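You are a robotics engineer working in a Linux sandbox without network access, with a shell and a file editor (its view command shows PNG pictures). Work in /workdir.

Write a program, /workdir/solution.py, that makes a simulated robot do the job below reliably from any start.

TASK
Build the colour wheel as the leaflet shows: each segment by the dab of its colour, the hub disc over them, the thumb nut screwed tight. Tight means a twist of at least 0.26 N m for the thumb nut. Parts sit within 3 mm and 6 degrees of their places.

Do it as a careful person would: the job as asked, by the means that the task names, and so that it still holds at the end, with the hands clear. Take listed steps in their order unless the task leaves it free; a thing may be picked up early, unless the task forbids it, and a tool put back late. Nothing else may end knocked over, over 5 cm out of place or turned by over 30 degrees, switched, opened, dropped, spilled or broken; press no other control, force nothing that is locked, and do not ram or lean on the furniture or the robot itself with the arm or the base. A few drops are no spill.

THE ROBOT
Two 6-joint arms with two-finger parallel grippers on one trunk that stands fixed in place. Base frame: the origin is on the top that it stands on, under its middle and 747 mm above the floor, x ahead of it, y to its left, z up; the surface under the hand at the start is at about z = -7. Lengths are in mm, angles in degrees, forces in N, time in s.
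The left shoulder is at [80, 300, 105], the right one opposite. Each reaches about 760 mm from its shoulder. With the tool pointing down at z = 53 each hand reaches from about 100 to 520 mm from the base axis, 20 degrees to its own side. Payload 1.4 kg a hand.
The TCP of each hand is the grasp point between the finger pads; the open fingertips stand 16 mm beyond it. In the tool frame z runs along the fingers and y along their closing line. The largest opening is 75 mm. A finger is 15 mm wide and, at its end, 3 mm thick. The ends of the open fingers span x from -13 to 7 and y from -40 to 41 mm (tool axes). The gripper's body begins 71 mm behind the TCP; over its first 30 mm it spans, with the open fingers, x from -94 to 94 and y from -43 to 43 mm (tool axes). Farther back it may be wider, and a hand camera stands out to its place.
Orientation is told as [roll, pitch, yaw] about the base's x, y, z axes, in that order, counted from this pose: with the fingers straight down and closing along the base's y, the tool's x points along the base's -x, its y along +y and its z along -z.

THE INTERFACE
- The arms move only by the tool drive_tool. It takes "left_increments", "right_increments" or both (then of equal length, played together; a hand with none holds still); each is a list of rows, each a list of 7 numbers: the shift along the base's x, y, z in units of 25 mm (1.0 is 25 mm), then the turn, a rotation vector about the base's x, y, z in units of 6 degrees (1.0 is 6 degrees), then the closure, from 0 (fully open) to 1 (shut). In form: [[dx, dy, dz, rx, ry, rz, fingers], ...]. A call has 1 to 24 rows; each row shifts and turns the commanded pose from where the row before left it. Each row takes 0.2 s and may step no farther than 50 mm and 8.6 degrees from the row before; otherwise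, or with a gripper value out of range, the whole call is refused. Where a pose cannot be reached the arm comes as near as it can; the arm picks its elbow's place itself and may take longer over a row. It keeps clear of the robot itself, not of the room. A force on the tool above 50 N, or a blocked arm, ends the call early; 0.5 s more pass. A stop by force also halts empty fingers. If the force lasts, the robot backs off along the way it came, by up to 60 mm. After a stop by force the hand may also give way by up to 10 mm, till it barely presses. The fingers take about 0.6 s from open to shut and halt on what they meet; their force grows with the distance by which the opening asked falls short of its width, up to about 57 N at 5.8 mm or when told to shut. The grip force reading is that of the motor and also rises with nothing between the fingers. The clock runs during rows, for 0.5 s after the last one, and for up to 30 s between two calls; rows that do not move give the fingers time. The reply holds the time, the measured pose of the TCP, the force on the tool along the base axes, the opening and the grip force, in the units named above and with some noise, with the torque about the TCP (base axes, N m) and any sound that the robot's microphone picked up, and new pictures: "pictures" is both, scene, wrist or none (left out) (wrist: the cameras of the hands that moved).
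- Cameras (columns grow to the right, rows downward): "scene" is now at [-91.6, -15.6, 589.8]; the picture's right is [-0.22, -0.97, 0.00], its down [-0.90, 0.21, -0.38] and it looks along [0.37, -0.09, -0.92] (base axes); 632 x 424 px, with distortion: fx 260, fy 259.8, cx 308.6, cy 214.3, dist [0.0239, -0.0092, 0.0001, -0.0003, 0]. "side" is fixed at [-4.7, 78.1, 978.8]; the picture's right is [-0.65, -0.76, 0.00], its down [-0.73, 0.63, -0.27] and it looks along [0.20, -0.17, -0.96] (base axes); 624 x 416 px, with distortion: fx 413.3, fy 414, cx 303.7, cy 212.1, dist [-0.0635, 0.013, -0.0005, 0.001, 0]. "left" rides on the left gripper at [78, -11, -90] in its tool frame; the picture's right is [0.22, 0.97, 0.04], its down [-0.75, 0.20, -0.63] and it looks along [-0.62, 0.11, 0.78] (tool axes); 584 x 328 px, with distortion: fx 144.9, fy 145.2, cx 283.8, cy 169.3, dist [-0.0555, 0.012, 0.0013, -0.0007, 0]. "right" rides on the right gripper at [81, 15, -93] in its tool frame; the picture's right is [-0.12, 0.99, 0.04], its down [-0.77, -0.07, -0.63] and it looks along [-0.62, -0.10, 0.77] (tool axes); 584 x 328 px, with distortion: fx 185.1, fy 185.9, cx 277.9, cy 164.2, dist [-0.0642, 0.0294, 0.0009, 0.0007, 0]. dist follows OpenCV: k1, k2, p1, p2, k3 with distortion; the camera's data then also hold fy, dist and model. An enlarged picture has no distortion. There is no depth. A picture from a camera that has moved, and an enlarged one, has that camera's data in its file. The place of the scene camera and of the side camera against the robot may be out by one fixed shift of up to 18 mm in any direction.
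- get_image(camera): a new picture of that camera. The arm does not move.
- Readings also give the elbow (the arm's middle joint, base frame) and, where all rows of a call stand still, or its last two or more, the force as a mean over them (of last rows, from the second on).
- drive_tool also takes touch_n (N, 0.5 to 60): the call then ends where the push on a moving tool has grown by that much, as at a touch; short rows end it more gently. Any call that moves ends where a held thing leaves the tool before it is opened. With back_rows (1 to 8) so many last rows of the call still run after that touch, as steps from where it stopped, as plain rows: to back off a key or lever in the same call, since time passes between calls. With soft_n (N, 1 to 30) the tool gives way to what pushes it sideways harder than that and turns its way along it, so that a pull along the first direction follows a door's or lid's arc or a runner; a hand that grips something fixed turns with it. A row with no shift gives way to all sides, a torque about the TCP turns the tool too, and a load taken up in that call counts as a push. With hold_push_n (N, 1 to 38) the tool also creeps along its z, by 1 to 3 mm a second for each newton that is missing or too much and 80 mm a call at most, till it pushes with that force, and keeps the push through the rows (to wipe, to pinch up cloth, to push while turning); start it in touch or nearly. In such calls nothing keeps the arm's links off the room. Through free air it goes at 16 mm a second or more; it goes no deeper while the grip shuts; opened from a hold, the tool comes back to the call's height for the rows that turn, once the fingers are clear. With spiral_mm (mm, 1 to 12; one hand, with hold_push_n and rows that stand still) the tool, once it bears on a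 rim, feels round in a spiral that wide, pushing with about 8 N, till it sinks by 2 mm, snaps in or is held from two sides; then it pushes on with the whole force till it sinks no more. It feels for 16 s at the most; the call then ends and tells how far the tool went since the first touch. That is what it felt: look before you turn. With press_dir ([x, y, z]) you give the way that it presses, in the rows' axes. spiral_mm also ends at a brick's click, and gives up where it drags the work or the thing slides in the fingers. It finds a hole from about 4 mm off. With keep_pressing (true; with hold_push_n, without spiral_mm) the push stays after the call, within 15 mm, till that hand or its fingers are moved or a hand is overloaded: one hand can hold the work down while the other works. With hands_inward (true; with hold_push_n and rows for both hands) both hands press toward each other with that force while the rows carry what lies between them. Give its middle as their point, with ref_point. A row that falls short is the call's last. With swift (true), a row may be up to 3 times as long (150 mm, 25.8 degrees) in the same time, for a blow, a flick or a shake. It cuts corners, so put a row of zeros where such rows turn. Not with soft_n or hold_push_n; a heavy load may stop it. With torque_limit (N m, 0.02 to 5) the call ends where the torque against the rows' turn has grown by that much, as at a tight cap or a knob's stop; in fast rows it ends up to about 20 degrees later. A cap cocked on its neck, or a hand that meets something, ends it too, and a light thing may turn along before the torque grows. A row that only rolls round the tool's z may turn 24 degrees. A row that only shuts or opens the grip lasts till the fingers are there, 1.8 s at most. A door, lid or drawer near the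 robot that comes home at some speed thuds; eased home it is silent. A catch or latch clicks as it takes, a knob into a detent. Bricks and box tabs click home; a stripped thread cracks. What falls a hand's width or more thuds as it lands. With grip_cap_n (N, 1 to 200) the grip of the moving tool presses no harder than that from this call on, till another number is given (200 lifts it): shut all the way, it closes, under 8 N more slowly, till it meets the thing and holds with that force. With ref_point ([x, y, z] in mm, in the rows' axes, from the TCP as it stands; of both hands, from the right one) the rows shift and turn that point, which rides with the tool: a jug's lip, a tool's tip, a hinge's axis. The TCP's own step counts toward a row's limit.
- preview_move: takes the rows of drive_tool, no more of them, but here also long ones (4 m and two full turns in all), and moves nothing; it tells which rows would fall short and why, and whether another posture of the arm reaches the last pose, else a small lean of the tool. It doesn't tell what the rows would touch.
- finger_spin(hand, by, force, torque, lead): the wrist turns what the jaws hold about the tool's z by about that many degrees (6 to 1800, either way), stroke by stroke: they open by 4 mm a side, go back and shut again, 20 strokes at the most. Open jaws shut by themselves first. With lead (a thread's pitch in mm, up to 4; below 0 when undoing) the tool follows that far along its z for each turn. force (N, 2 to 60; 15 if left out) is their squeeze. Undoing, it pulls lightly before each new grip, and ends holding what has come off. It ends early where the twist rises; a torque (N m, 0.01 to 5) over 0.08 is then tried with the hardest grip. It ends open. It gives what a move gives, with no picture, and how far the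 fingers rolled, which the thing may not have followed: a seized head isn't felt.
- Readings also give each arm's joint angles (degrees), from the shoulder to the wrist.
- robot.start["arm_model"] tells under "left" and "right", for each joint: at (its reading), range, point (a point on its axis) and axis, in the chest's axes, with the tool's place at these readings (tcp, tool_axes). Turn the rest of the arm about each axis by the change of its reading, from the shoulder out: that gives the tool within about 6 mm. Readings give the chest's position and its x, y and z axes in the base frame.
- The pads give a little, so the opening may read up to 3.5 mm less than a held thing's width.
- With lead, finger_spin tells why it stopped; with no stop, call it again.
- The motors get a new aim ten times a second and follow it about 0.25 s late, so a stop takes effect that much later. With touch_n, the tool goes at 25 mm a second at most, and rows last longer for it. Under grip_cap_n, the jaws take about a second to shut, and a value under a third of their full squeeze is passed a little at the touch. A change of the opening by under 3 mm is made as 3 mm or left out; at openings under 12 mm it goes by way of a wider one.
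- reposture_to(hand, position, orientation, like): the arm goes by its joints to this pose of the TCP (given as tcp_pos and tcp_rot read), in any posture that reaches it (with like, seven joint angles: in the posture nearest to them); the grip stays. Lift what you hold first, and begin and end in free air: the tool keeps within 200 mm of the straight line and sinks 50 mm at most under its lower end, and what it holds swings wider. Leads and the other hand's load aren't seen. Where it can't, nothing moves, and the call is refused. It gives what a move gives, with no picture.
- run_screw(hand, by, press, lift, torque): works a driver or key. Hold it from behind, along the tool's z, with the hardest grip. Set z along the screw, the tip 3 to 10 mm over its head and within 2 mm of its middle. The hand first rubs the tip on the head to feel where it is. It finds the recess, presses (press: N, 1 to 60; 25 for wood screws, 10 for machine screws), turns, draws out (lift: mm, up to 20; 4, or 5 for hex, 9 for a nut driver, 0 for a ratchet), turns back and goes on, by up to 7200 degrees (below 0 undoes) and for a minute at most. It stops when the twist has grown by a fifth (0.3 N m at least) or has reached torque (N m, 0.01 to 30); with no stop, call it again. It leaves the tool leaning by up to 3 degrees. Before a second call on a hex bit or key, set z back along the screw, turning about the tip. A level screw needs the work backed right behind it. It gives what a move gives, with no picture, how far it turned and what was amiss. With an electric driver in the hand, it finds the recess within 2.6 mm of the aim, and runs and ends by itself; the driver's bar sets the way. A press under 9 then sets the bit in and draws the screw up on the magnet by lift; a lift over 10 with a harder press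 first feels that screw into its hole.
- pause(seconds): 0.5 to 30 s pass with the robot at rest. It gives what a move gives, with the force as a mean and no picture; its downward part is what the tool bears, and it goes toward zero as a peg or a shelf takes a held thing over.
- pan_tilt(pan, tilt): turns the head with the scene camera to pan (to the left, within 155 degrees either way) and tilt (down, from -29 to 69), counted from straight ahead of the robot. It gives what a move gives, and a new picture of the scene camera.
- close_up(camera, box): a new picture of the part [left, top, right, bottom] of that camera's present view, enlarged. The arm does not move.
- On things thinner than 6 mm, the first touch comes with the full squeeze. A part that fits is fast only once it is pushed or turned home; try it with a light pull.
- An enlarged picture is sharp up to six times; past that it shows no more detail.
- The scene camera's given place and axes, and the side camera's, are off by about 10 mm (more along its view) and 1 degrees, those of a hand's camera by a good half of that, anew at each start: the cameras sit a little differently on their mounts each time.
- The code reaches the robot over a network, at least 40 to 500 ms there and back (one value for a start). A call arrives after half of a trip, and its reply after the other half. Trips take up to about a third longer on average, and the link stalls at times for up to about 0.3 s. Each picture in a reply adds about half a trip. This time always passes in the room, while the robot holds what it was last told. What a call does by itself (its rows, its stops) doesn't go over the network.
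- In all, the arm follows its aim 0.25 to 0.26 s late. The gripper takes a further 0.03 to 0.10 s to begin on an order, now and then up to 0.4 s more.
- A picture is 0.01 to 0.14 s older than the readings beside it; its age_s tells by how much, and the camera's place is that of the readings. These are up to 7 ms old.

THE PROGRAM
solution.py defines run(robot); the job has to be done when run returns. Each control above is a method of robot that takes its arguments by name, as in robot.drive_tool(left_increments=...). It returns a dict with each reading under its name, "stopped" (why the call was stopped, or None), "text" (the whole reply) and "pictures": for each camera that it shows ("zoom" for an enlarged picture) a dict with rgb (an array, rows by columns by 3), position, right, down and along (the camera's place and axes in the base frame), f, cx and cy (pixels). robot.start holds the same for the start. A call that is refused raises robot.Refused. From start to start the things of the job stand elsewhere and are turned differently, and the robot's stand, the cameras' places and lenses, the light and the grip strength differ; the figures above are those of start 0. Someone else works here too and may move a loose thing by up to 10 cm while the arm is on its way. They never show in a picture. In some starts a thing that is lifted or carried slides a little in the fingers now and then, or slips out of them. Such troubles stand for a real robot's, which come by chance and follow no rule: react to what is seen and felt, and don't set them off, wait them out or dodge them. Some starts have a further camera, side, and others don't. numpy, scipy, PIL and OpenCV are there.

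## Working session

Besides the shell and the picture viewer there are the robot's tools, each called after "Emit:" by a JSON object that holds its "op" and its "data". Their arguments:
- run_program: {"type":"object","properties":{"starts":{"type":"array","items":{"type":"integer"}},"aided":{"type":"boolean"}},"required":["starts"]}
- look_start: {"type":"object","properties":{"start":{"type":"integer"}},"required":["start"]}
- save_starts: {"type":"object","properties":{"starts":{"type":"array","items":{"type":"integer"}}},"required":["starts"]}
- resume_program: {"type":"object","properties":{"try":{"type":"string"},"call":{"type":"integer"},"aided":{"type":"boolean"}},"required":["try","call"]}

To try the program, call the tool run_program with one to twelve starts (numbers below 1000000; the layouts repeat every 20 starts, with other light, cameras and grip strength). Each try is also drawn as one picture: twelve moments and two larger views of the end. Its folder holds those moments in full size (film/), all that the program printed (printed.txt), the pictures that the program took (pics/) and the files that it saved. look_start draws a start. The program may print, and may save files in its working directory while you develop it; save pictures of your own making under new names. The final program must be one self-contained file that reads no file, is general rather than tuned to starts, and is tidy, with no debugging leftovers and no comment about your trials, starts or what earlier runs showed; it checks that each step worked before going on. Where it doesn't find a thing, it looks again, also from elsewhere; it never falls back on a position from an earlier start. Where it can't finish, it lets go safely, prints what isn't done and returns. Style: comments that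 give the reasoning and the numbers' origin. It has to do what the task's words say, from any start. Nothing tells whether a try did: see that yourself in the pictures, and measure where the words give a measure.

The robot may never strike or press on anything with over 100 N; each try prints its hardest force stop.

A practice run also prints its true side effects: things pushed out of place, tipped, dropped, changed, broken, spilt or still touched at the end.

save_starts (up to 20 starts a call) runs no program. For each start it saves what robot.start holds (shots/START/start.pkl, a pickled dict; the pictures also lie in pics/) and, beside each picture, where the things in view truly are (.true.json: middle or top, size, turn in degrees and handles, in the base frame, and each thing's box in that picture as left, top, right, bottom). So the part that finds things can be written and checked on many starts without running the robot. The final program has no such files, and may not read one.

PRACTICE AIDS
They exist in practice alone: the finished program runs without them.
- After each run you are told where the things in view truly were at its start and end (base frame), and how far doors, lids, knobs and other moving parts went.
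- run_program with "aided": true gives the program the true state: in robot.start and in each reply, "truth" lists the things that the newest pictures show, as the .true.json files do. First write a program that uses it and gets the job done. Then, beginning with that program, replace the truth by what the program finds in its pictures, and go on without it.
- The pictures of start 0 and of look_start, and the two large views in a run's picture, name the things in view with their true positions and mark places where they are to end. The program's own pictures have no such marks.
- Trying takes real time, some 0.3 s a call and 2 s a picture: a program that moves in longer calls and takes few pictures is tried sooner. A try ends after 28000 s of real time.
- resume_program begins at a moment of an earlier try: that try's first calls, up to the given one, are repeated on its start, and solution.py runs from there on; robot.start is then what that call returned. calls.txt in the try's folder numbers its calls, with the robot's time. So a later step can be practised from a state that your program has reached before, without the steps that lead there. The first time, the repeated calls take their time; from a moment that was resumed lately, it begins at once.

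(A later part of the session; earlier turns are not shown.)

```bash
cd /workdir && cat src/d_arm.py
```

```text
# ---------------------------------------------------------------- the arms

JOINTS = [0, 1, 3, 4, 5, 6]  # the third of the seven readings never moves
DOWN = np.diag([-1.0, 1, -1, 1])  # the tool with roll, pitch and yaw at zero
WIDEST = 75.0
FINGERTIP = np.array([4.6, 1.9, 15.5])  # what find_fingertip picks, from the pad's middle

# Spreads of what the readings don't tell about an arm, in the order of Arm.errors: joint
# offsets, shift and turn of the camera on its bracket, shift and turn of the arm's foot
# against what the scene camera sees, and the sag of shoulder and elbow.
ERROR_SPREAD = np.r_[0.5, 0.6, 1.3, 2, 2, 2.5, [6] * 3, [0.4] * 3, [15] * 3, 1, 1, 2, 1, 1]


class Trouble(Exception):
    """A step didn't work."""


def zoom(robot, camera, place, points):
    """An enlarged picture that takes in the points, with the camera believed at `place`."""
    lens = robot.start["pictures"][camera]
    full = np.array(lens["rgb"].shape[1::-1])
    q = apply(inv(place), points)
    uv = [lens["cx"], lens["cy"]] + lens["f"] * q[:, :2] / np.maximum(q[:, 2:], 10.0)
    low = np.clip(uv.min(0), 0, full - 40)
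    high = np.clip(uv.max(0), low + 40, full)
    return robot.close_up(camera=camera, box=[int(v) for v in (*low, *high)])["pictures"]["zoom"]


class Arm:
    """One arm. All poses that go in or come out are true ones, as far as it is calibrated."""

    def __init__(self, robot, side):
        self.robot, self.side, self.reply = robot, side, robot.start
        model, chest = robot.start["arm_model"][side], np.array(robot.start["chest position"])
        self.at, axes, ranges = (np.array(model[key])[JOINTS] for key in ("at", "axis", "range"))
        points = np.array(model["point"])[JOINTS] + chest
        self.foot, self.yaw_signs = points[0], np.sign(axes[[0, 5], 2])
        self.twists = np.zeros((6, 4, 4))
        for twist, axis, point in zip(self.twists, axes / norm(axes)[:, None], points):
            twist[:3] = np.c_[np.cross(np.eye(3), axis), np.cross(point, axis)]
        self.home = pose(np.array(model["tcp"]) + chest, turn_of(np.array(model["tool_axes"]).T))
        # Stay off the joints' stops, and keep the elbow bent.
        self.low, self.high = ranges[:, 0] + [8, 8, 24, 8, 8, 8], ranges[:, 1] - [8, 8, 8, 3.5, 8, 8]
        self.bracket = inv(self.read_pose()) @ camera_pose(robot.start["pictures"][side])
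        self.errors = np.zeros(len(ERROR_SPREAD))
        self.frame_sights, self.tip_sights, self.palette = [], [], Palette()
        self.joints = self.aim = self.at
        self.closure = 0.0

    def reading(self, name):
        return np.array(self.reply[f"{self.side}_{name}"])

    def read_pose(self):
        turn = Rotation.from_euler("xyz", self.reading("tcp_rot"), degrees=True).as_rotvec(degrees=True)
        return pose(self.reading("tcp_pos"), turn) @ DOWN

    def chain(self, joints):
        """The tool's pose as the robot reckons it, for any array of joint angles."""
        turn = np.radians(joints - self.at)[..., None, None]
        links = np.eye(4) + np.sin(turn) * self.twists + (1 - np.cos(turn)) * (self.twists @ self.twists)
        out = self.home
        for i in reversed(range(6)):
            out = links[..., i, :, :] @ out
        return out

    def true_pose(self, joints):
        e = self.errors
        bent = joints + e[:6]
        # Each sag goes with its link's lever; the forearm is level at 104 degrees in all.
        bent[..., 1] += e[18] * (np.sin(np.radians(joints[..., 1])) - 0.5)
        bent[..., 2] += e[19] * (np.cos(np.radians(104 - joints[..., 1] - joints[..., 2])) - 1)
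        return pose(e[12:15]) @ about(self.foot, e[15:18]) @ self.chain(bent)

    @property
    def tool(self):
        return self.true_pose(self.joints)

    @property
    def mount(self):
        return pose(self.errors[6:9]) @ self.bracket @ pose(turn=self.errors[9:12])

    def solve(self, goals, seeds=None, model=None):
        """Joint angles for each goal, and by how many degrees or mm they miss it.

        Where a goal is out of reach, the tool leans rather than leave its place."""
        goals, model = np.asarray(goals), model or self.true_pose
        if seeds is None:
            out = goals[:, :2, 3] - self.foot[:2]
            bearing = np.degrees(np.arctan2(out[:, 1], out[:, 0]))
            yaw = np.array([yaw_of(goal @ DOWN) for goal in goals])
            seeds = np.tile([0.0, 25, 75, 75, 90, 0], (len(goals), 1))
            seeds[:, [0, 5]] = np.c_[bearing, wrap(yaw - bearing)] * self.yaw_signs
        q = np.clip(seeds, self.low, self.high)
        weight, nudges = np.array([20, 20, 20, 1]), np.vstack([np.zeros(6), 1e-3 * np.eye(6)])
        for _ in range(10):
            at = (model(q[:, None] + nudges)[..., :3, :] * weight).reshape(len(q), 7, 12)
            slopes = (at[:, 1:] - at[:, :1]) / 1e-3
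            pull = slopes @ ((goals[:, :3] * weight).reshape(-1, 12) - at[:, 0])[..., None]
            stiff = slopes @ slopes.transpose(0, 2, 1) + 1e-4 * np.eye(6)
            free = q + np.linalg.solve(stiff, pull)[..., 0]
            held = np.clip(free, self.low, self.high)
            pin = 1e4 * (held != free)[..., None]  # joints at a stop stay there; the others adapt
            step = np.linalg.solve(stiff + pin * np.eye(6), pull + pin * (held - q)[..., None])[..., 0]
            q = np.clip(q + np.clip(step, -25, 25), self.low, self.high)
        miss = (model(q) - goals)[:, :3] * [57.3, 57.3, 57.3, 1]
        return q, norm(miss.transpose(0, 2, 1)).max(1)

    def route(self, start, goal, pace):
        """Joint angles along a straight line, `pace` mm and 8 degrees apart at the most."""
        end = self.solve([goal])[0][0]
        a, b = self.true_pose(np.array([start, end]))[:, :3, 3]
        count = int(norm(b - a) / pace) + 1
        while True:
            share = np.linspace(0, 1, count + 1)[:, None]
            seeds = start + share * (end - start)
            steps = self.true_pose(seeds)
            steps[:, :3, 3] = a + share * (b - a)
            path = self.solve(steps, seeds)[0]
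            poses = self.chain(path)
            widest = max(norm(turn_of(p @ inv(o))) for o, p in zip(poses, poses[1:]))
            if widest < 8:
                return list(path[1:])
            count = int(count * widest / 7.8) + 1

    def move(self, *goals, opening=None, pace=30, rest=1, onward=False, **options):
        """Drive the tool through the goals.

        The rows are steps from where the tool has got to, so the lag that it has now (sag,
        friction) is allowed for. `onward` steps from the last goal instead: in touch with
        something, where the lag is the push and must not add up.
        Returns False where a torque limit among the options ended the move."""
        if opening is not None:
            self.closure = float(1 - opening / WIDEST)
        path = [self.aim if onward else self.joints]
        for goal in goals:
            path += self.route(path[-1], goal, pace)
        self.aim = path[-1]
        poses = self.chain(np.array(path + [path[-1]] * rest))
        rows = [[*((b - a)[:3, 3] / 25).tolist(), *(turn_of(b @ inv(a)) / 6).tolist(), self.closure]
                for a, b in zip(poses, poses[1:])]
        for first in range(0, len(rows), 24):
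            options[f"{self.side}_increments"] = rows[first:first + 24]
            try:
                self.take(self.robot.drive_tool(**options))
            except self.robot.Refused as refusal:
                raise Trouble(refusal) from None
            stopped = self.reply["stopped"]
            if stopped or "out of reach" in self.reply["text"]:
                self.aim = self.joints  # the robot goes on from where the tool is
            if stopped and "torque grew" in stopped:
                return False
            if stopped:
                raise Trouble(stopped)
        return True

    def settle(self, goal, within, tries):
        """Work the tool to a goal against the joints' friction. Returns how far off it stays."""
        for _ in range(tries):
            off = inv(self.tool) @ goal
            if norm(off[:3, 3]) < within and norm(turn_of(off)) < 1.2 * within:
                break
            self.move(self.tool @ pose(0.7 * off[:3, 3], 0.7 * turn_of(off)), rest=0)
        return norm((goal - self.tool)[:3, 3])

    def take(self, reply):
        """The pose is read more finely than the joint angles, so these are worked out from it."""
        self.reply = reply
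        self.joints = self.unbounded(self.read_pose(), self.reading("joint angles")[JOINTS])

    def unbounded(self, read, seed):
        weight = [200, 200, 200, 1]
        return least_squares(lambda q: ((self.chain(q) - read)[:3] * weight).ravel(), seed, method="lm").x

    def look(self, points, size, between=False):
        """A view of the points by the hand's camera, with the fingers masked out.

        Only the fingers' front faces can hide a thing that is wholly `between` the pads."""
        picture = zoom(self.robot, self.side, self.tool @ self.mount, points)
        self.joints = self.unbounded(camera_pose(picture) @ inv(self.bracket), self.joints)
        slices = apply(self.tool, fingers(self.reading("opening")))[:, :, 2 * between:]
        pieces = np.concatenate([slices[:, :-1], slices[:, 1:]], axis=2)
        return View(picture, self.tool @ self.mount, size).without(np.concatenate(pieces), 0.5)

    def note_frame(self, view, frame):
        seen = inv(view.place) @ frame
        seen[:3, 3] /= view.size
        self.frame_sights.append((self.joints, seen))

    def note_fingertips(self, view):
        for side in (-1, 1):
            tip = (FINGERTIP + [0, WIDEST / 2, 0]) * [1, side, 1]
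            pixel = find_fingertip(view, view.place @ inv(self.mount), tip)
            if pixel is not None:
                self.tip_sights.append(np.r_[tip, (pixel - view.centre) / view.f])

    def misfit(self, frame, size):
        """How far the sights differ from what the present errors predict, over their scatter."""
        parts = [self.errors / ERROR_SPREAD]
        if self.frame_sights:
            joints, seen = (np.array(column) for column in zip(*self.frame_sights))
            seen[:, :3, 3] *= size
            off = inv(frame) @ self.true_pose(joints) @ self.mount @ seen
            turns = Rotation.from_matrix(off[:, :3, :3]).as_rotvec(degrees=True)
            parts.append(3 * np.arcsinh(np.c_[off[:, :3, 3] / 0.4, turns / 0.12].ravel() / 3))
        if self.tip_sights:
            sights = np.array(self.tip_sights)
            q = apply(inv(self.mount), sights[:, :3])
            parts.append(np.arcsinh((q[:, :2] - sights[:, 3:] * q[:, 2:]).ravel() / 0.3))
        return np.concatenate(parts)


def calibrate(arms, frame, size):
    """Fit the arms' errors to all sights so far. Returns the kit's size, which is fitted too."""
    def misfit(x):
        for arm, errors in zip(arms, x[1:].reshape(len(arms), -1)):
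            arm.errors = errors.copy()
        return np.concatenate([[(x[0] - 0.985) / 0.03]] + [arm.misfit(frame, x[0]) for arm in arms])

    best = least_squares(misfit, np.concatenate([[size]] + [arm.errors for arm in arms]), x_scale="jac").x
    misfit(best)
    return best[0]
```

```bash
cd /workdir && sed -n 1,330p src/e_job.py
```

```text
# ---------------------------------------------------------------- the job

CARRY_Z = STUD_Z + 15  # a part's underside travels this high: over the stud and the knobs
PAD = np.array([-1.0, 0, 8])  # the middle of the pads' last 16 mm, in tool axes
GRIP = 40  # N: firm, for wood and plastic; only the brass nut gets the full squeeze
PITCH = 1.25  # the stud is an M8
# The task asks for 0.26 N m. The reading scatters by 0.04 and holds some friction, so the
# first aim is well above that. Each time the pads slip short of one, the next one counts.
TWIST_AIMS = (0.43, 0.37, 0.32, 0.29)
# Views of the frame for calibration: turn of the wrist, shift toward the camera and
# sideways, height, and lean both ways. They spread over the postures that the job needs.
CALIBRATION_VIEWS = ((0, 35, 0, 130, 0, -12), (50, 30, -20, 100, -10, -5),
                     (100, 30, 25, 120, 0, 8), (-45, 50, 20, 125, 10, -5),
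                     (-100, 20, 20, 90, 5, 0), (0, 65, 0, 85, 0, 0))
# Turns from upright at which a fallen nut is looked for, about 30 degrees apart.
NUT_LIES = np.vstack([tilt * arc(1, 0, count)[:, :3] for tilt, count in
                      zip(range(0, 181, 30), (1, 6, 10, 12, 10, 6, 1))])


def lifted(p, dz):
    return pose(dz * UP) @ p


def strain(arm, tools):
    """A cost for each tool pose: high out of reach, rising near the wrist's stops, and high
    where the gripper's body (94 mm to either side, 85 behind) comes near the arm's own foot."""
    tools = np.asarray(tools)
    joints, miss = arm.solve(tools)
    room = np.minimum(joints - arm.low, arm.high - joints)
    cramped = np.maximum(0, [0, 0, 4, 4, 0, 12] - room) @ [0, 0, 1, 3, 0, 1]
    gap = np.min([norm(tools[:, :2] @ [x, 0, -85, 1] - arm.foot[:2]) for x in (-94, 94)], 0)
    return 30 * miss + cramped + np.maximum(0, 95 - gap)


class Job:
    def __init__(self, robot):
        self.robot = robot
        self.arms = [Arm(robot, side) for side in ("left", "right")]
        self.palette = Palette()  # the scene camera's
        self.size, self.frame, self.head_sight = 0.985, None, None
        self.placed, self.tight = [], False
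        self.taken_at = None  # the tool's pose when it took the part that it carries
        self.tried_grips = []  # arm and yaw of the grips that didn't get the present part home
        self.vain_looks = []  # the spots where a hand didn't find it

    # ---- places

    def at(self, points):
        """Points of the frame's model, in the base frame."""
        return apply(self.frame, np.asarray(points) * self.size)

    def board_half(self, arm, margin):
        """Corners of the board on an arm's side, with the frame. The margin widens it,
        but not toward the leaflet, which stands behind it and shows the parts too."""
        return self.at([(x, np.sign(arm.foot[1]) * y, 10) for y in (-65, BOARD_Y + margin)
                        for x in (BOARD_X[0] - margin, BOARD_X[1] + 10)])

    def around(self, name, where, margin):
        """A part's outline at the height of its middle, widened by a margin."""
        shape = SHAPES[name]
        outline = (shape.foot[:, :3] + margin * shape.foot[:, 6:]) * [1, 1, 0] + shape.middle[2] * UP
        return apply(where, outline * self.size)

    def solids(self, name, where):
        return [apply(where, solid * self.size) for solid in SHAPES[name].solids]

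    def seat(self, name, frame=None):
        frame = self.frame if frame is None else frame
        if name in COLOURS:
            return frame @ yawed(DAB_ANGLE[name]) @ pose((SEG_SEAT, 0, FLOOR_Z * self.size))
        return frame @ pose((BOSS_Z + (name == "nut") * DISC_THICK) * self.size * UP)

    def over_stud(self, frame, dz, yaw=0, aside=(0, 0)):
        """Pose of a part whose underside is dz above the stud's tip."""
        return frame @ pose((*aside, STUD_Z * self.size + dz), yaw * UP)

    def carried(self, where):
        """A part's pose, levelled and at carrying height."""
        z = max(self.at(CARRY_Z * UP)[2], where[2, 3] + 15)
        return pose((*where[:2, 3], z), yaw_of(where) * UP)

    def park(self, arm):
        """High up by its own shoulder, a hand hides nothing and is in nobody's way."""
        spot = pose((240, 1.15 * arm.foot[1], 230), (0, -20, 0)) @ DOWN
        if norm(arm.tool[:3, 3] - spot[:3, 3]) > 50:
            arm.move(lifted(arm.tool, max(0, 150 - arm.tool[2, 3])), spot, pace=40, rest=0)

    # ---- looking

    def head_view(self, points):
        seen = self.head_sight.copy()
        seen[:3, 3] *= self.size
        place = self.frame @ inv(seen)
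        return View(zoom(self.robot, "scene", place, points), place, self.size)

    def find_frame(self):
        """Look for the frame on the table before the robot, then to either side.

        The frame lies level, which corrects the tilt that is given for the scene camera."""
        def look(radius):
            points = apply(guess, arc(radius, 0, 12)[:, :3])
            return View(zoom(self.robot, "scene", place, points), place, self.size)

        for pan in (0, 20, -20, 45, -45):
            place = camera_pose(self.robot.pan_tilt(pan=pan, tilt=60)["pictures"]["scene"])
            guess = yawed(pan) @ pose((290, 0, 15))  # amid both arms' reach, on a board
            guess = search_frame(look(220), guess, (60, 90, 6, 0.5, 0.5, 60), 30000)
            view = look(165)
            guess = search_frame(view, guess, (5, 5, 10, 1, 1, 3))
            seen, support = fit_pose(view, FRAME, guess, painted(view), 5, (30, 30, 30, 5, 5, 10))
            if support > 0.7:
                self.frame = pose(seen[:3, 3], yaw_of(seen) * UP)
                self.head_sight = inv(place) @ seen
                self.head_sight[:3, 3] /= self.size
                self.palette.learn(view, seen)
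                return
        raise Trouble("the frame of the colour wheel is not in sight")

    def frame_in(self, view, name, where):
        """The frame as a view shows it round the parts: it has 1 mm of play on the board."""
        parts = [self.solids(other, self.seat(other)) for other in self.placed]
        view = view.without(sum(parts, self.solids(name, where)))
        frame, support = fit_pose(view, FRAME, self.frame, painted(view), 3, (1.5, 1.5, 1.5, 0.4, 0.4, 0.7))
        return frame if support > 0.5 else self.frame

    def part_in(self, view, palette, name, where, doubt, close=None):
        """find_part for a part that lies about or in the wheel."""
        shape, likeness = SHAPES[name], palette.likeness(view, name)
        if name in COLOURS and norm(apply(inv(self.frame) @ where, shape.middle)[:2]) < RING_IN:
            shape, likeness = SUNK, top_only(view, likeness)
        return find_part(view, shape, likeness, where, doubt, close)

    def lies_at(self, name, spot):
        """The heights at which a part may rest at a spot, each with how far it may be tilted."""
        x, y, _ = apply(inv(self.frame), spot) / self.size
        if np.hypot(x, y) < RING_OUT:
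            return [(RING_Z + 3, 10), (BOSS_Z + DISC_THICK, 10), (FLOOR_Z, 3)]
        if max(abs(x), abs(y)) < FRAME_HALF:
            return [(BASE_Z + 3, 12)]
        on_board = BOARD_X[0] < x < BOARD_X[1] and abs(y) < BOARD_Y
        flat, propped = (SHAPES[name].rest_z, 10) if on_board else (TABLE_Z, TABLE_Z / 2)
        return [(flat, 0.3)] if name == "nut" else [(flat, 0.3), (propped, 12)]

    def finds_in(self, view, palette, name, area):
        """Poses at which a view may show a loose part within the area, each with its support."""
        shape = SHAPES[name]
        for pixel in spot_part(view, shape, palette.likeness(view, name), area):
            level = self.at(shape.middle)[2]
            for height, tilt in self.lies_at(name, view.on_level(pixel, level)):
                start = pose(view.on_level(pixel, level + height) - shape.middle * self.size)
                doubt = (8, 8, 1 if name == "nut" else 3 + tilt / 3, tilt, tilt, 120)
                where, support = self.part_in(view, palette, name, start, doubt)
                middle = apply(where, shape.middle)
                yield where, support - sum(0.2 for spot in self.vain_looks if norm(spot - middle) < 15)

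    def survey(self, name):
        """Where a loose part is. The scene camera looks on the board, then on the table
        round it too; last, each hand looks at its half from above."""
        finds, brassy = [], []
        if name == "nut":  # the dabs and the knobs, and at first the warm segments too
            brassy = [self.at(dab[:, :3]) for dab in FRAME.dabs]
            brassy += [self.solids(c, self.seat(c))[1] for c in COLOURS]
            brassy += [self.solids(c, self.seat(c))[0] for c in ("orange", "yellow")]
        for stage in ("board", "table", "hands"):
            for arm in self.arms:
                area, palette = self.board_half(arm, 90 if stage == "table" else 10), self.palette
                if stage == "hands":
                    arm.move(pose(area.mean(0) + [-30, 0, 170], (0, -25, 0)) @ DOWN, opening=WIDEST)
                    view, palette = arm.look(area, self.size), arm.palette
                    self.park(arm)
                else:
                    view = self.head_view(area + 0.1 * (area - area.mean(0)))
                view = view.without(brassy if stage == "board" else brassy[:-2])
                for where, support in self.finds_in(view, palette, name, area):
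                    if support > 0.8:
                        return where
                    finds.append((where, support))
        where, support = best_of(finds)
        if support < 0.45:
            raise Trouble(f"the {name} is not in sight")
        return where

    def is_seated(self, name):
        """Whether the scene camera shows the part's edges where they are in its place."""
        view = self.head_view(self.at(arc(RING_OUT + 6, RING_Z, 12)[:, :3]))
        seat = self.seat(name, self.frame_in(view, name, self.seat(name)))
        where, support = self.part_in(view, self.palette, name, seat, (3, 3, 3, 5, 5, 4),
                                      close=(0.5, 0.5, 0.3, 0.5, 0.5, 0.7))
        seen, meant = (view.pixels(self.around(name, p, 0)) for p in (where, seat))
        off = norm(seen - meant).max() / view.px_per_mm(seat[:3, 3])
        say('SEAT', name, round(off, 2), round(support, 2))
        # Its play lets a seated part show 1.4 mm off. On the 8 mm high rim it shows 4 mm off.
        return support > 0.6 and off < 2.1

    def calibrate_arm(self, arm):
        """Look at the frame from all round, which shows where camera and fingers truly are."""
        out = self.frame[:2, 3] - arm.foot[:2]
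        bearing = np.degrees(np.arctan2(out[1], out[0]))
        for _ in range(2):
            for twist, back, aside, height, *lean in CALIBRATION_VIEWS:
                over = pose(self.frame[:3, 3], (bearing + twist) * UP)
                arm.move(over @ pose((-back, aside, height), (*lean, 0)) @ DOWN, opening=WIDEST)
                view = arm.look(self.at(arc(120, RING_Z, 12)[:, :3]), self.size)
                doubt = (8, 8, 5, 2, 2, 2) if arm.frame_sights else (32, 32, 12, 4, 4, 4)
                guess = search_frame(view, self.frame, doubt, 30000)
                seen, support = fit_pose(view, FRAME, guess, painted(view), 5, (30, 30, 30, 10, 10, 10))
                if support > 0.7:
                    arm.note_frame(view, seen)
                    arm.note_fingertips(view)
                    arm.palette.learn(view, seen)
                    self.size = calibrate(self.arms, self.frame, self.size)
            if len(arm.frame_sights) >= 5 and len(arm.tip_sights) >= 4:
                return
        raise Trouble(f"the {arm.side} hand's camera doesn't make out the frame")

    # ---- taking a part

    def crowding(self, tools, opening):
        """For each tool pose, how far the open hand runs into the board or what stands on it."""
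        hand = np.vstack([fingers(opening)[:, :2].reshape(-1, 3), BODY])
        x, y, z, _ = np.moveaxis(inv(self.frame) @ tools @ np.c_[hand, np.ones(len(hand))].T / self.size, 1, 0)
        depths = [-z, np.minimum(FRAME_HALF + 20 - np.maximum(abs(x), abs(y)), RING_Z - z)]
        posts = [(apply(yawed(DAB_ANGLE[c]), (KNOB_X, 0, 0)), KNOB_R + 8, STUD_Z)
                 for c in COLOURS if c in self.placed]
        posts += [((0, 0), KNOB_R + 8, STUD_Z), ((0, 0), DISC_R + 3, BOSS_Z + ("disc" in self.placed) * DISC_THICK)]
        depths += [np.minimum(radius - np.hypot(x - at[0], y - at[1]), top - z) for at, radius, top in posts]
        return np.clip(depths, 0, None).sum(0).max(1)

    def plan_grip(self, arm, name, where):
        """The tool's pose on the part that suits both taking and placing it, and its cost.

        The hand may lean about its closing line only, so that the pads stay flat on the part."""
        shape, plans = SHAPES[name], []
        seat = self.seat(name) if name in COLOURS else self.over_stud(self.frame, 0)
        for lean in (0, -6, 6, -12, 12, -18, -24):
            clear = PAD[2] + 7 * abs(np.sin(np.radians(lean)))  # a leaning fingertip's corner dips
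            grips = np.array([pose(shape.handle * self.size + clear * UP, yaw * UP)
                              for yaw in range(0, 360, 6)]) @ pose(turn=(0, lean, 0)) @ DOWN @ pose(-PAD)
            tools = where @ grips
            take = strain(arm, tools) + 0.3 * strain(arm, self.carried(where) @ grips)
            take += 8 * self.crowding(tools, shape.opening)
            for side, yaw in self.tried_grips:  # another try comes from another side
                take += [8 * (side == arm.side and abs(wrap(yaw_of(t @ DOWN) - yaw)) < 25) for t in tools]
            put = strain(arm, lifted(seat, 12) @ grips) + 0.05 * strain(arm, self.carried(seat) @ grips)
            if name not in COLOURS:  # a round part may be put down at any yaw
                put = put.min()
            if name == "nut":  # leaning is worth it where it gives longer strokes
                put += max(0, 150 - self.plan_stroke(arm, inv(grips[0]))[1]) / 4
            cost = take + put + abs(lean) + np.abs(arm.solve(tools)[0][:, 5]) / 100
            plans.append((grips[cost.argmin()], cost.min() + norm(where[:2, 3] - arm.foot[:2]) / 10))
        return min(plans, key=lambda plan: plan[1])

    def holds(self, arm, name):
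        """The pads give, so a held part reads about 1.5 mm narrower than it is."""
        return arm.closure == 1 and abs(arm.reading("opening") + 1.5 - SHAPES[name].width * self.size) < 4.5

    def check_hold(self, arm, name):
        if not self.holds(arm, name):
            raise Trouble(f"the {name} is not between the fingers")

    def sight_loose(self, arm, name, where, margin, doubt, close=None):
        """Fit the part anew by the hand's camera. Someone may have moved it meanwhile."""
        middle = apply(where, SHAPES[name].middle * self.size)
        level = pose(middle, yaw_of(where) * UP) @ pose(-SHAPES[name].middle * self.size)
        view = arm.look(self.around(name, level, margin), self.size)
        found, support = self.part_in(view, arm.palette, name, where, doubt, close)
        if name == "nut":
            starts = [where] if close else [about(middle, turn) @ level for turn in NUT_LIES]
            found, support = find_nut(view, starts, doubt, (found, support))
        if support < 0.55:
            self.vain_looks.append(middle)
            raise Trouble(f"the {name} is not where it seemed to be")
        return found

    def inspect(self, arm, name, where, grip):
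        """A first look at the part from above, with the hand turned ready to take it."""
        tool = where @ grip
        self.tried_grips.append((arm.side, yaw_of(tool @ DOWN)))
        arm.move(lifted(tool, 120), lifted(tool, 60), opening=SHAPES[name].opening)
        tilt = 0.5 if tilt_of(where) < 2 else 8
        return self.sight_loose(arm, name, where, 35, (7, 7, 5 + tilt, tilt, tilt, 8))

    def grasp(self, arm, name, where, grip):
        """Come down on the part, look again, and grip it. Returns its pose in the tool's axes."""
        arm.move(*[lifted(where @ grip, dz) for dz in (45, 26, 8)], pace=12)
        where = self.sight_loose(arm, name, where, 12, (2.5, 2.5, 1.5, 0.5, 0.5, 2), (1, 1, 0.2, 0.1, 0.1, 1))
        if arm.settle(where @ grip, 0.9, 4) > 5:
            raise Trouble(f"the fingers don't get to the {name}")
        held = inv(arm.tool) @ where
        held[1, 3] -= apply(held, SHAPES[name].handle * self.size)[1]  # the jaws will centre it
        arm.move(opening=0, rest=2, grip_cap_n=GRIP)
        self.check_hold(arm, name)
        return held

    def lift(self, arm, name, held):
        self.taken_at = arm.tool
        arm.move(lifted(arm.tool, 15), self.carried(arm.tool @ held) @ inv(held), pace=12)
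        self.check_hold(arm, name)

    def stand_up(self, arm, where):
        """Take a fallen nut to a clear spot of the board, and turn it upright on the way.

        The hand leans one way to take it and the other way to set it down. Its body
        allows 40 degrees each way, so a nut that is upside down needs two goes."""
        def effort(tools):
            return strain(arm, tools) + 8 * self.crowding(tools, NUT.opening) + tilt_of(tools @ DOWN) / 20

        leaning = np.array([yawed(yaw) @ pose(turn=(0, lean, 0)) @ DOWN @ pose(-PAD)
                            for yaw in range(0, 360, 6) for lean in range(-40, 41, 10)])
        low = self.solids("nut", where)[0][:, 2].min()
        tools = pose((*apply(where, NUT.middle * self.size)[:2], low + NUT_R)) @ leaning
        askew = 57.3 * np.abs(tools[:, :3, 1] @ where[:3, 2])  # of the pads against the head's flats
        take = tools[np.argmin(effort(tools) + 2 * askew + np.maximum(tilt_of(DOWN @ inv(tools) @ where), 30))]
        held = self.grasp(arm, "nut", where, inv(where) @ take)
        self.taken_at = arm.tool
        tools = pose(self.at((20, 215 * np.sign(arm.foot[1]), 0))) @ leaning
        tools[:, 2, 3] += [self.frame[2, 3] - self.solids("nut", tool @ held)[0][:, 2].min() for tool in tools]
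        cost = effort(tools).reshape(-1, 9)
        cost += np.minimum(cost[:, ::-1], 8)  # a second go will lean the other way
        put = tools[np.argmin(cost.ravel() + tilt_of(tools @ held))]
        self.carry_to(arm, put)
        self.check_hold(arm, "nut")
        self.taken_at = None

    def carry_to(self, arm, tool):
        """Up, across above everything on the board, and gently down."""
        height = self.at(CARRY_Z * UP)[2] + 35
        arm.move(*[lifted(p, max(0, height - p[2, 3])) for p in (arm.tool, tool)], lifted(tool, 12), pace=15)
        arm.move(tool, pace=3)
```

```bash
cd /workdir && sed -n 331,800p src/e_job.py
```

```text
    def let_go(self, arm, name):
        """Set a part that is still being carried back where it was, open, and clear away."""
        if self.taken_at is not None and self.holds(arm, name):
            with contextlib.suppress(Trouble):
                self.carry_to(arm, self.taken_at)
        self.taken_at = None
        arm.move(opening=max(SHAPES[name].opening - 6, arm.reading("opening")), rest=2)
        arm.move(arm.tool @ pose(-20 * UP), lifted(arm.tool @ pose(-20 * UP), 25), pace=12, rest=0)
        self.park(arm)

    # ---- placing a part

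    def sight_held(self, arm, name, held):
        """One picture gives both the part's pose in the hand and the frame's from here."""
        self.check_hold(arm, name)
        view = arm.look(apply(arm.tool, arc(85, 45, 12)[:, :3]), self.size, between=name == "nut")
        likeness = arm.palette.likeness(view, name)
        # Between flat pads a part can slide and turn, but not shift across them or tip against them.
        held, support = find_part(view.in_axes_of(arm.tool), SHAPES[name], likeness, held,
                                  (4, 1, 4, 0.3, 5, 8), close=(0.5, 0.2, 0.5, 0.05, 0.7, 0.7))
        if support < 0.5:
            raise Trouble(f"the {name} is not to be made out in the hand")
        return held, self.frame_in(view, name, arm.tool @ held)

    def place_segment(self, arm, name, held):
        """Dip the narrow end between the ribs, slide it in till they hold it, and lay it down.

        The pocket leaves 0.6 mm of play, less than the arm can aim; 6 mm out it leaves 3.6.
        Dipped by 9 degrees with its tip on the floor, the wide end clears the ring by 2 mm."""
        def tool(out, up, dip=9, aside=0):
            return seat @ pose((out, aside, up)) @ about((SEG_TIP[0], 0, 0), (0, -dip, 0)) @ inv(held)

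        def is_down():
            say('DOWN', apply(inv(seat) @ arm.tool @ held, (SEG_R, 0, 0))[2].round(1), p6(inv(seat) @ arm.tool @ held))
            ends = apply(inv(seat) @ arm.tool @ held, [(SEG_TIP[0], 0, 0), (SEG_R, 0, 0)])
            return ends[:, 2].max() < RING_Z - FLOOR_Z - 3  # the height reads true to 3 mm

        seat = self.seat(name)
        self.lift(arm, name, held)
        for _ in range(3):
            arm.move(self.carried(seat @ pose((6, 0, 0))) @ inv(held), pace=22)
            held, frame = self.sight_held(arm, name, held)
            seat = self.seat(name, frame)
            if arm.solve([tool(0, 0, dip=0)])[1][0] > 1.5:
                raise Trouble(f"the {name} has turned too far in the fingers")
            arm.move(tool(6, 17), pace=10)
            held, frame = self.sight_held(arm, name, held)
            seat = self.seat(name, frame)
            arm.settle(tool(6, 12), 1.0, 3)
            arm.move(tool(6, 1.5), pace=2, rest=0)
            # The arm is soft, under 1 N a mm, so aiming beyond the seat is a light push.
            arm.move(tool(-6, -1), tool(-6, -3, dip=0), pace=2)
            for push in (9, 12):
                if not is_down():  # caught on a rim: wiggle it in with a firmer push
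                    wiggle = [tool(-push, -1, aside=aside) for aside in (5, -5, 0)]
                    arm.move(*wiggle, tool(-push, -6, dip=-1), pace=2, onward=True)
            arm.move(tool(-1, -5, dip=-1), pace=2, onward=True)
            if is_down():
                self.taken_at = None
                return
        raise Trouble(f"the {name} doesn't go into its pocket")

    def plan_stroke(self, arm, held):
        """The longest clockwise turn that the arm can make over the stud: first yaw, and length."""
        yaws = np.arange(0, 360, 6)
        joints, miss = arm.solve([self.over_stud(self.frame, 2, yaw) @ inv(held) for yaw in yaws])
        best, stretch = [yaws[miss.argmin()]], []
        for i in np.roll(np.arange(len(yaws)), -np.argmax(miss + np.abs(joints[:, 5]))):
            easy = miss[i] < 0.3 and abs(joints[i, 5]) < arm.high[5] - 8
            stretch = stretch + [yaws[i]] if easy else []
            best = max(best, stretch, key=len)
        return best[-1], 6 * (len(best) - 1)

    def onto_stud(self, arm, name, held, yaw):
        """Carry the disc or the nut over the stud and lower its hole onto that."""
        def tool(dz, aside=(0, 0)):
            return self.over_stud(frame, dz, yaw, aside) @ inv(held)

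        def is_on():  # even the nut sinks by over 3 mm before its thread takes
            say('DOWN', (inv(self.over_stud(frame, 0)) @ arm.tool @ held)[2, 3].round(1))
            return (inv(self.over_stud(frame, 0)) @ arm.tool @ held)[2, 3] < -1.8

        frame = self.frame
        self.lift(arm, name, held)
        for _ in range(4):
            for dz, pace in ((15, 22), (6, 6)):
                arm.move(tool(dz), pace=pace)
                held, frame = self.sight_held(arm, name, held)
            if arm.solve([tool(0)])[1][0] > 3:
                raise Trouble(f"the {name} has turned too far in the fingers")
            arm.settle(tool(2.5), 0.6, 6)
            arm.move(tool(-9), pace=1.5)
            if not is_on():  # on the tip: rub round in a spiral, so that it drops on
                spots = arc(1, 0, 27, span=(0, 1080))[:, :2] * np.linspace(2, 6.5, 27)[:, None]
                arm.move(*[tool(-6, spot) for spot in spots], tool(-9), pace=2.5, onward=True)
            if is_on():
                self.taken_at = None
                return held, frame
        raise Trouble(f"the {name} doesn't go onto the stud")

    def place_disc(self, arm, name, held):
        first, length = self.plan_stroke(arm, held)
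        yaw = first - length / 2
        held, frame = self.onto_stud(arm, name, held, yaw)
        arm.move(lifted(self.seat(name, frame), 1.5) @ yawed(yaw) @ inv(held), pace=2, onward=True)

    def screw_nut(self, arm, name, held):
        """Run the nut down in strokes about the stud's true axis, then tighten it by the torque.

        The tool's own z, about which finger_spin turns, is some degrees off that axis."""
        def sweep(begin, end, push=1.5):
            angles = np.linspace(begin, end, int(abs(end - begin) / 7.8) + 2)[1:]
            return [self.over_stud(frame, level - push - PITCH * a / 360, first - a) @ inv(held) for a in angles]

        def angle_reached():
            return wrap(first - length / 2 - yaw_of(inv(frame) @ arm.true_pose(arm.aim) @ held)) + length / 2

        if norm((inv(self.over_stud(self.frame, -8)) @ arm.tool @ held)[:3, 3]) < 7:
            held, frame = self.sight_held(arm, name, held)  # it is on the stud already: don't pull
        else:
            held, frame = self.onto_stud(arm, name, held, self.plan_stroke(arm, held)[0])
        first, length = self.plan_stroke(arm, held)
        level = (inv(self.over_stud(frame, 0)) @ arm.tool @ held)[2, 3]
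        home = (inv(self.over_stud(frame, 0)) @ self.seat(name, frame))[2, 3]
        arm.move(*sweep(angle_reached(), 0), onward=True, grip_cap_n=200)
        idle, turned, aims = [], 0, list(TWIST_AIMS)
        while aims and turned < 11 * 360:  # the thread has six turns
            if arm.move(*sweep(0, length), onward=True, torque_limit=0.22):
                idle.append(arm.reading("wrist_torque")[2])
            angle, twists = angle_reached(), [0]
            # The twist rises by 0.1 N m a step. The head has twelve flats, so pads that
            # slip have done their best after some 45 degrees.
            while angle < length - 4 and len(twists) < 14:
                arm.move(*sweep(angle, angle + 3.5), onward=True, rest=2)
                angle += 3.5
                twists.append(arm.reading("wrist_torque")[2] - max(0.03, np.median(idle or [0])))
                say('TWIST', round(turned + angle), np.round(twists[-1], 2))
                if np.mean(twists[-2:]) > aims[0]:
                    self.tight = True
                    return
            if len(twists) == 14 and max(twists) > 0.2:
                aims.pop(0)
            self.check_hold(arm, name)
            turned += max(angle, 60)
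            level = max(level - PITCH * angle / 360, home + 1)
            arm.move(opening=SHAPES[name].opening - 6, onward=True)
            arm.move(*sweep(angle, 0, push=0), onward=True, rest=0)
            arm.settle(*sweep(0, 0, push=0), 1.5, 2)
            arm.move(opening=0)
        raise Trouble("the nut turns but doesn't come tight")

    # ---- the whole

    def attempt(self, arm, name, planned):
        grip = self.plan_grip(arm, name, planned)[0]
        where = self.inspect(arm, name, planned, grip)
        if name == "nut" and tilt_of(where) > 30:
            self.stand_up(arm, where)
            return
        if norm(turn_of(where @ inv(planned))) > 4:
            grip = self.plan_grip(arm, name, where)[0]
        place = {"disc": self.place_disc, "nut": self.screw_nut}.get(name, self.place_segment)
        place(arm, name, self.grasp(arm, name, where, grip))

    def fit_part(self, name):
        """Fetch and place a part till the scene camera shows it in its place."""
        self.placed = [other for other in self.placed if other != name]
        self.tried_grips, self.vain_looks = [], []
        while (name == "nut" and not self.tight) or not self.is_seated(name):
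            if len(self.tried_grips) == 10:
                raise Trouble(f"the {name} doesn't come to sit in its place")
            where = self.survey(name)
            arm = min(self.arms, key=lambda a: self.plan_grip(a, name, where)[1])
            try:
                self.attempt(arm, name, where)
            except Trouble as trouble:
                print(f"Looking again: {trouble}.")
            self.let_go(arm, name)
        self.placed.append(name)

    def build(self):
        for arm in self.arms:
            self.park(arm)
        self.find_frame()
        for arm in self.arms:
            self.calibrate_arm(arm)
            self.park(arm)
        # The segments are gone over twice: once the disc is on, none can be put right.
        for name in (*COLOURS, *COLOURS, "disc", "nut"):
            self.fit_part(name)


def run(robot):
    job = Job(robot)
    try:
        job.build()
    except Trouble as trouble:
        print(f"Stopped: {trouble}. Not done:", ", ".join(n for n in SHAPES if n not in job.placed))
        for arm in job.arms:
            with contextlib.suppress(Trouble):
                job.park(arm)
```

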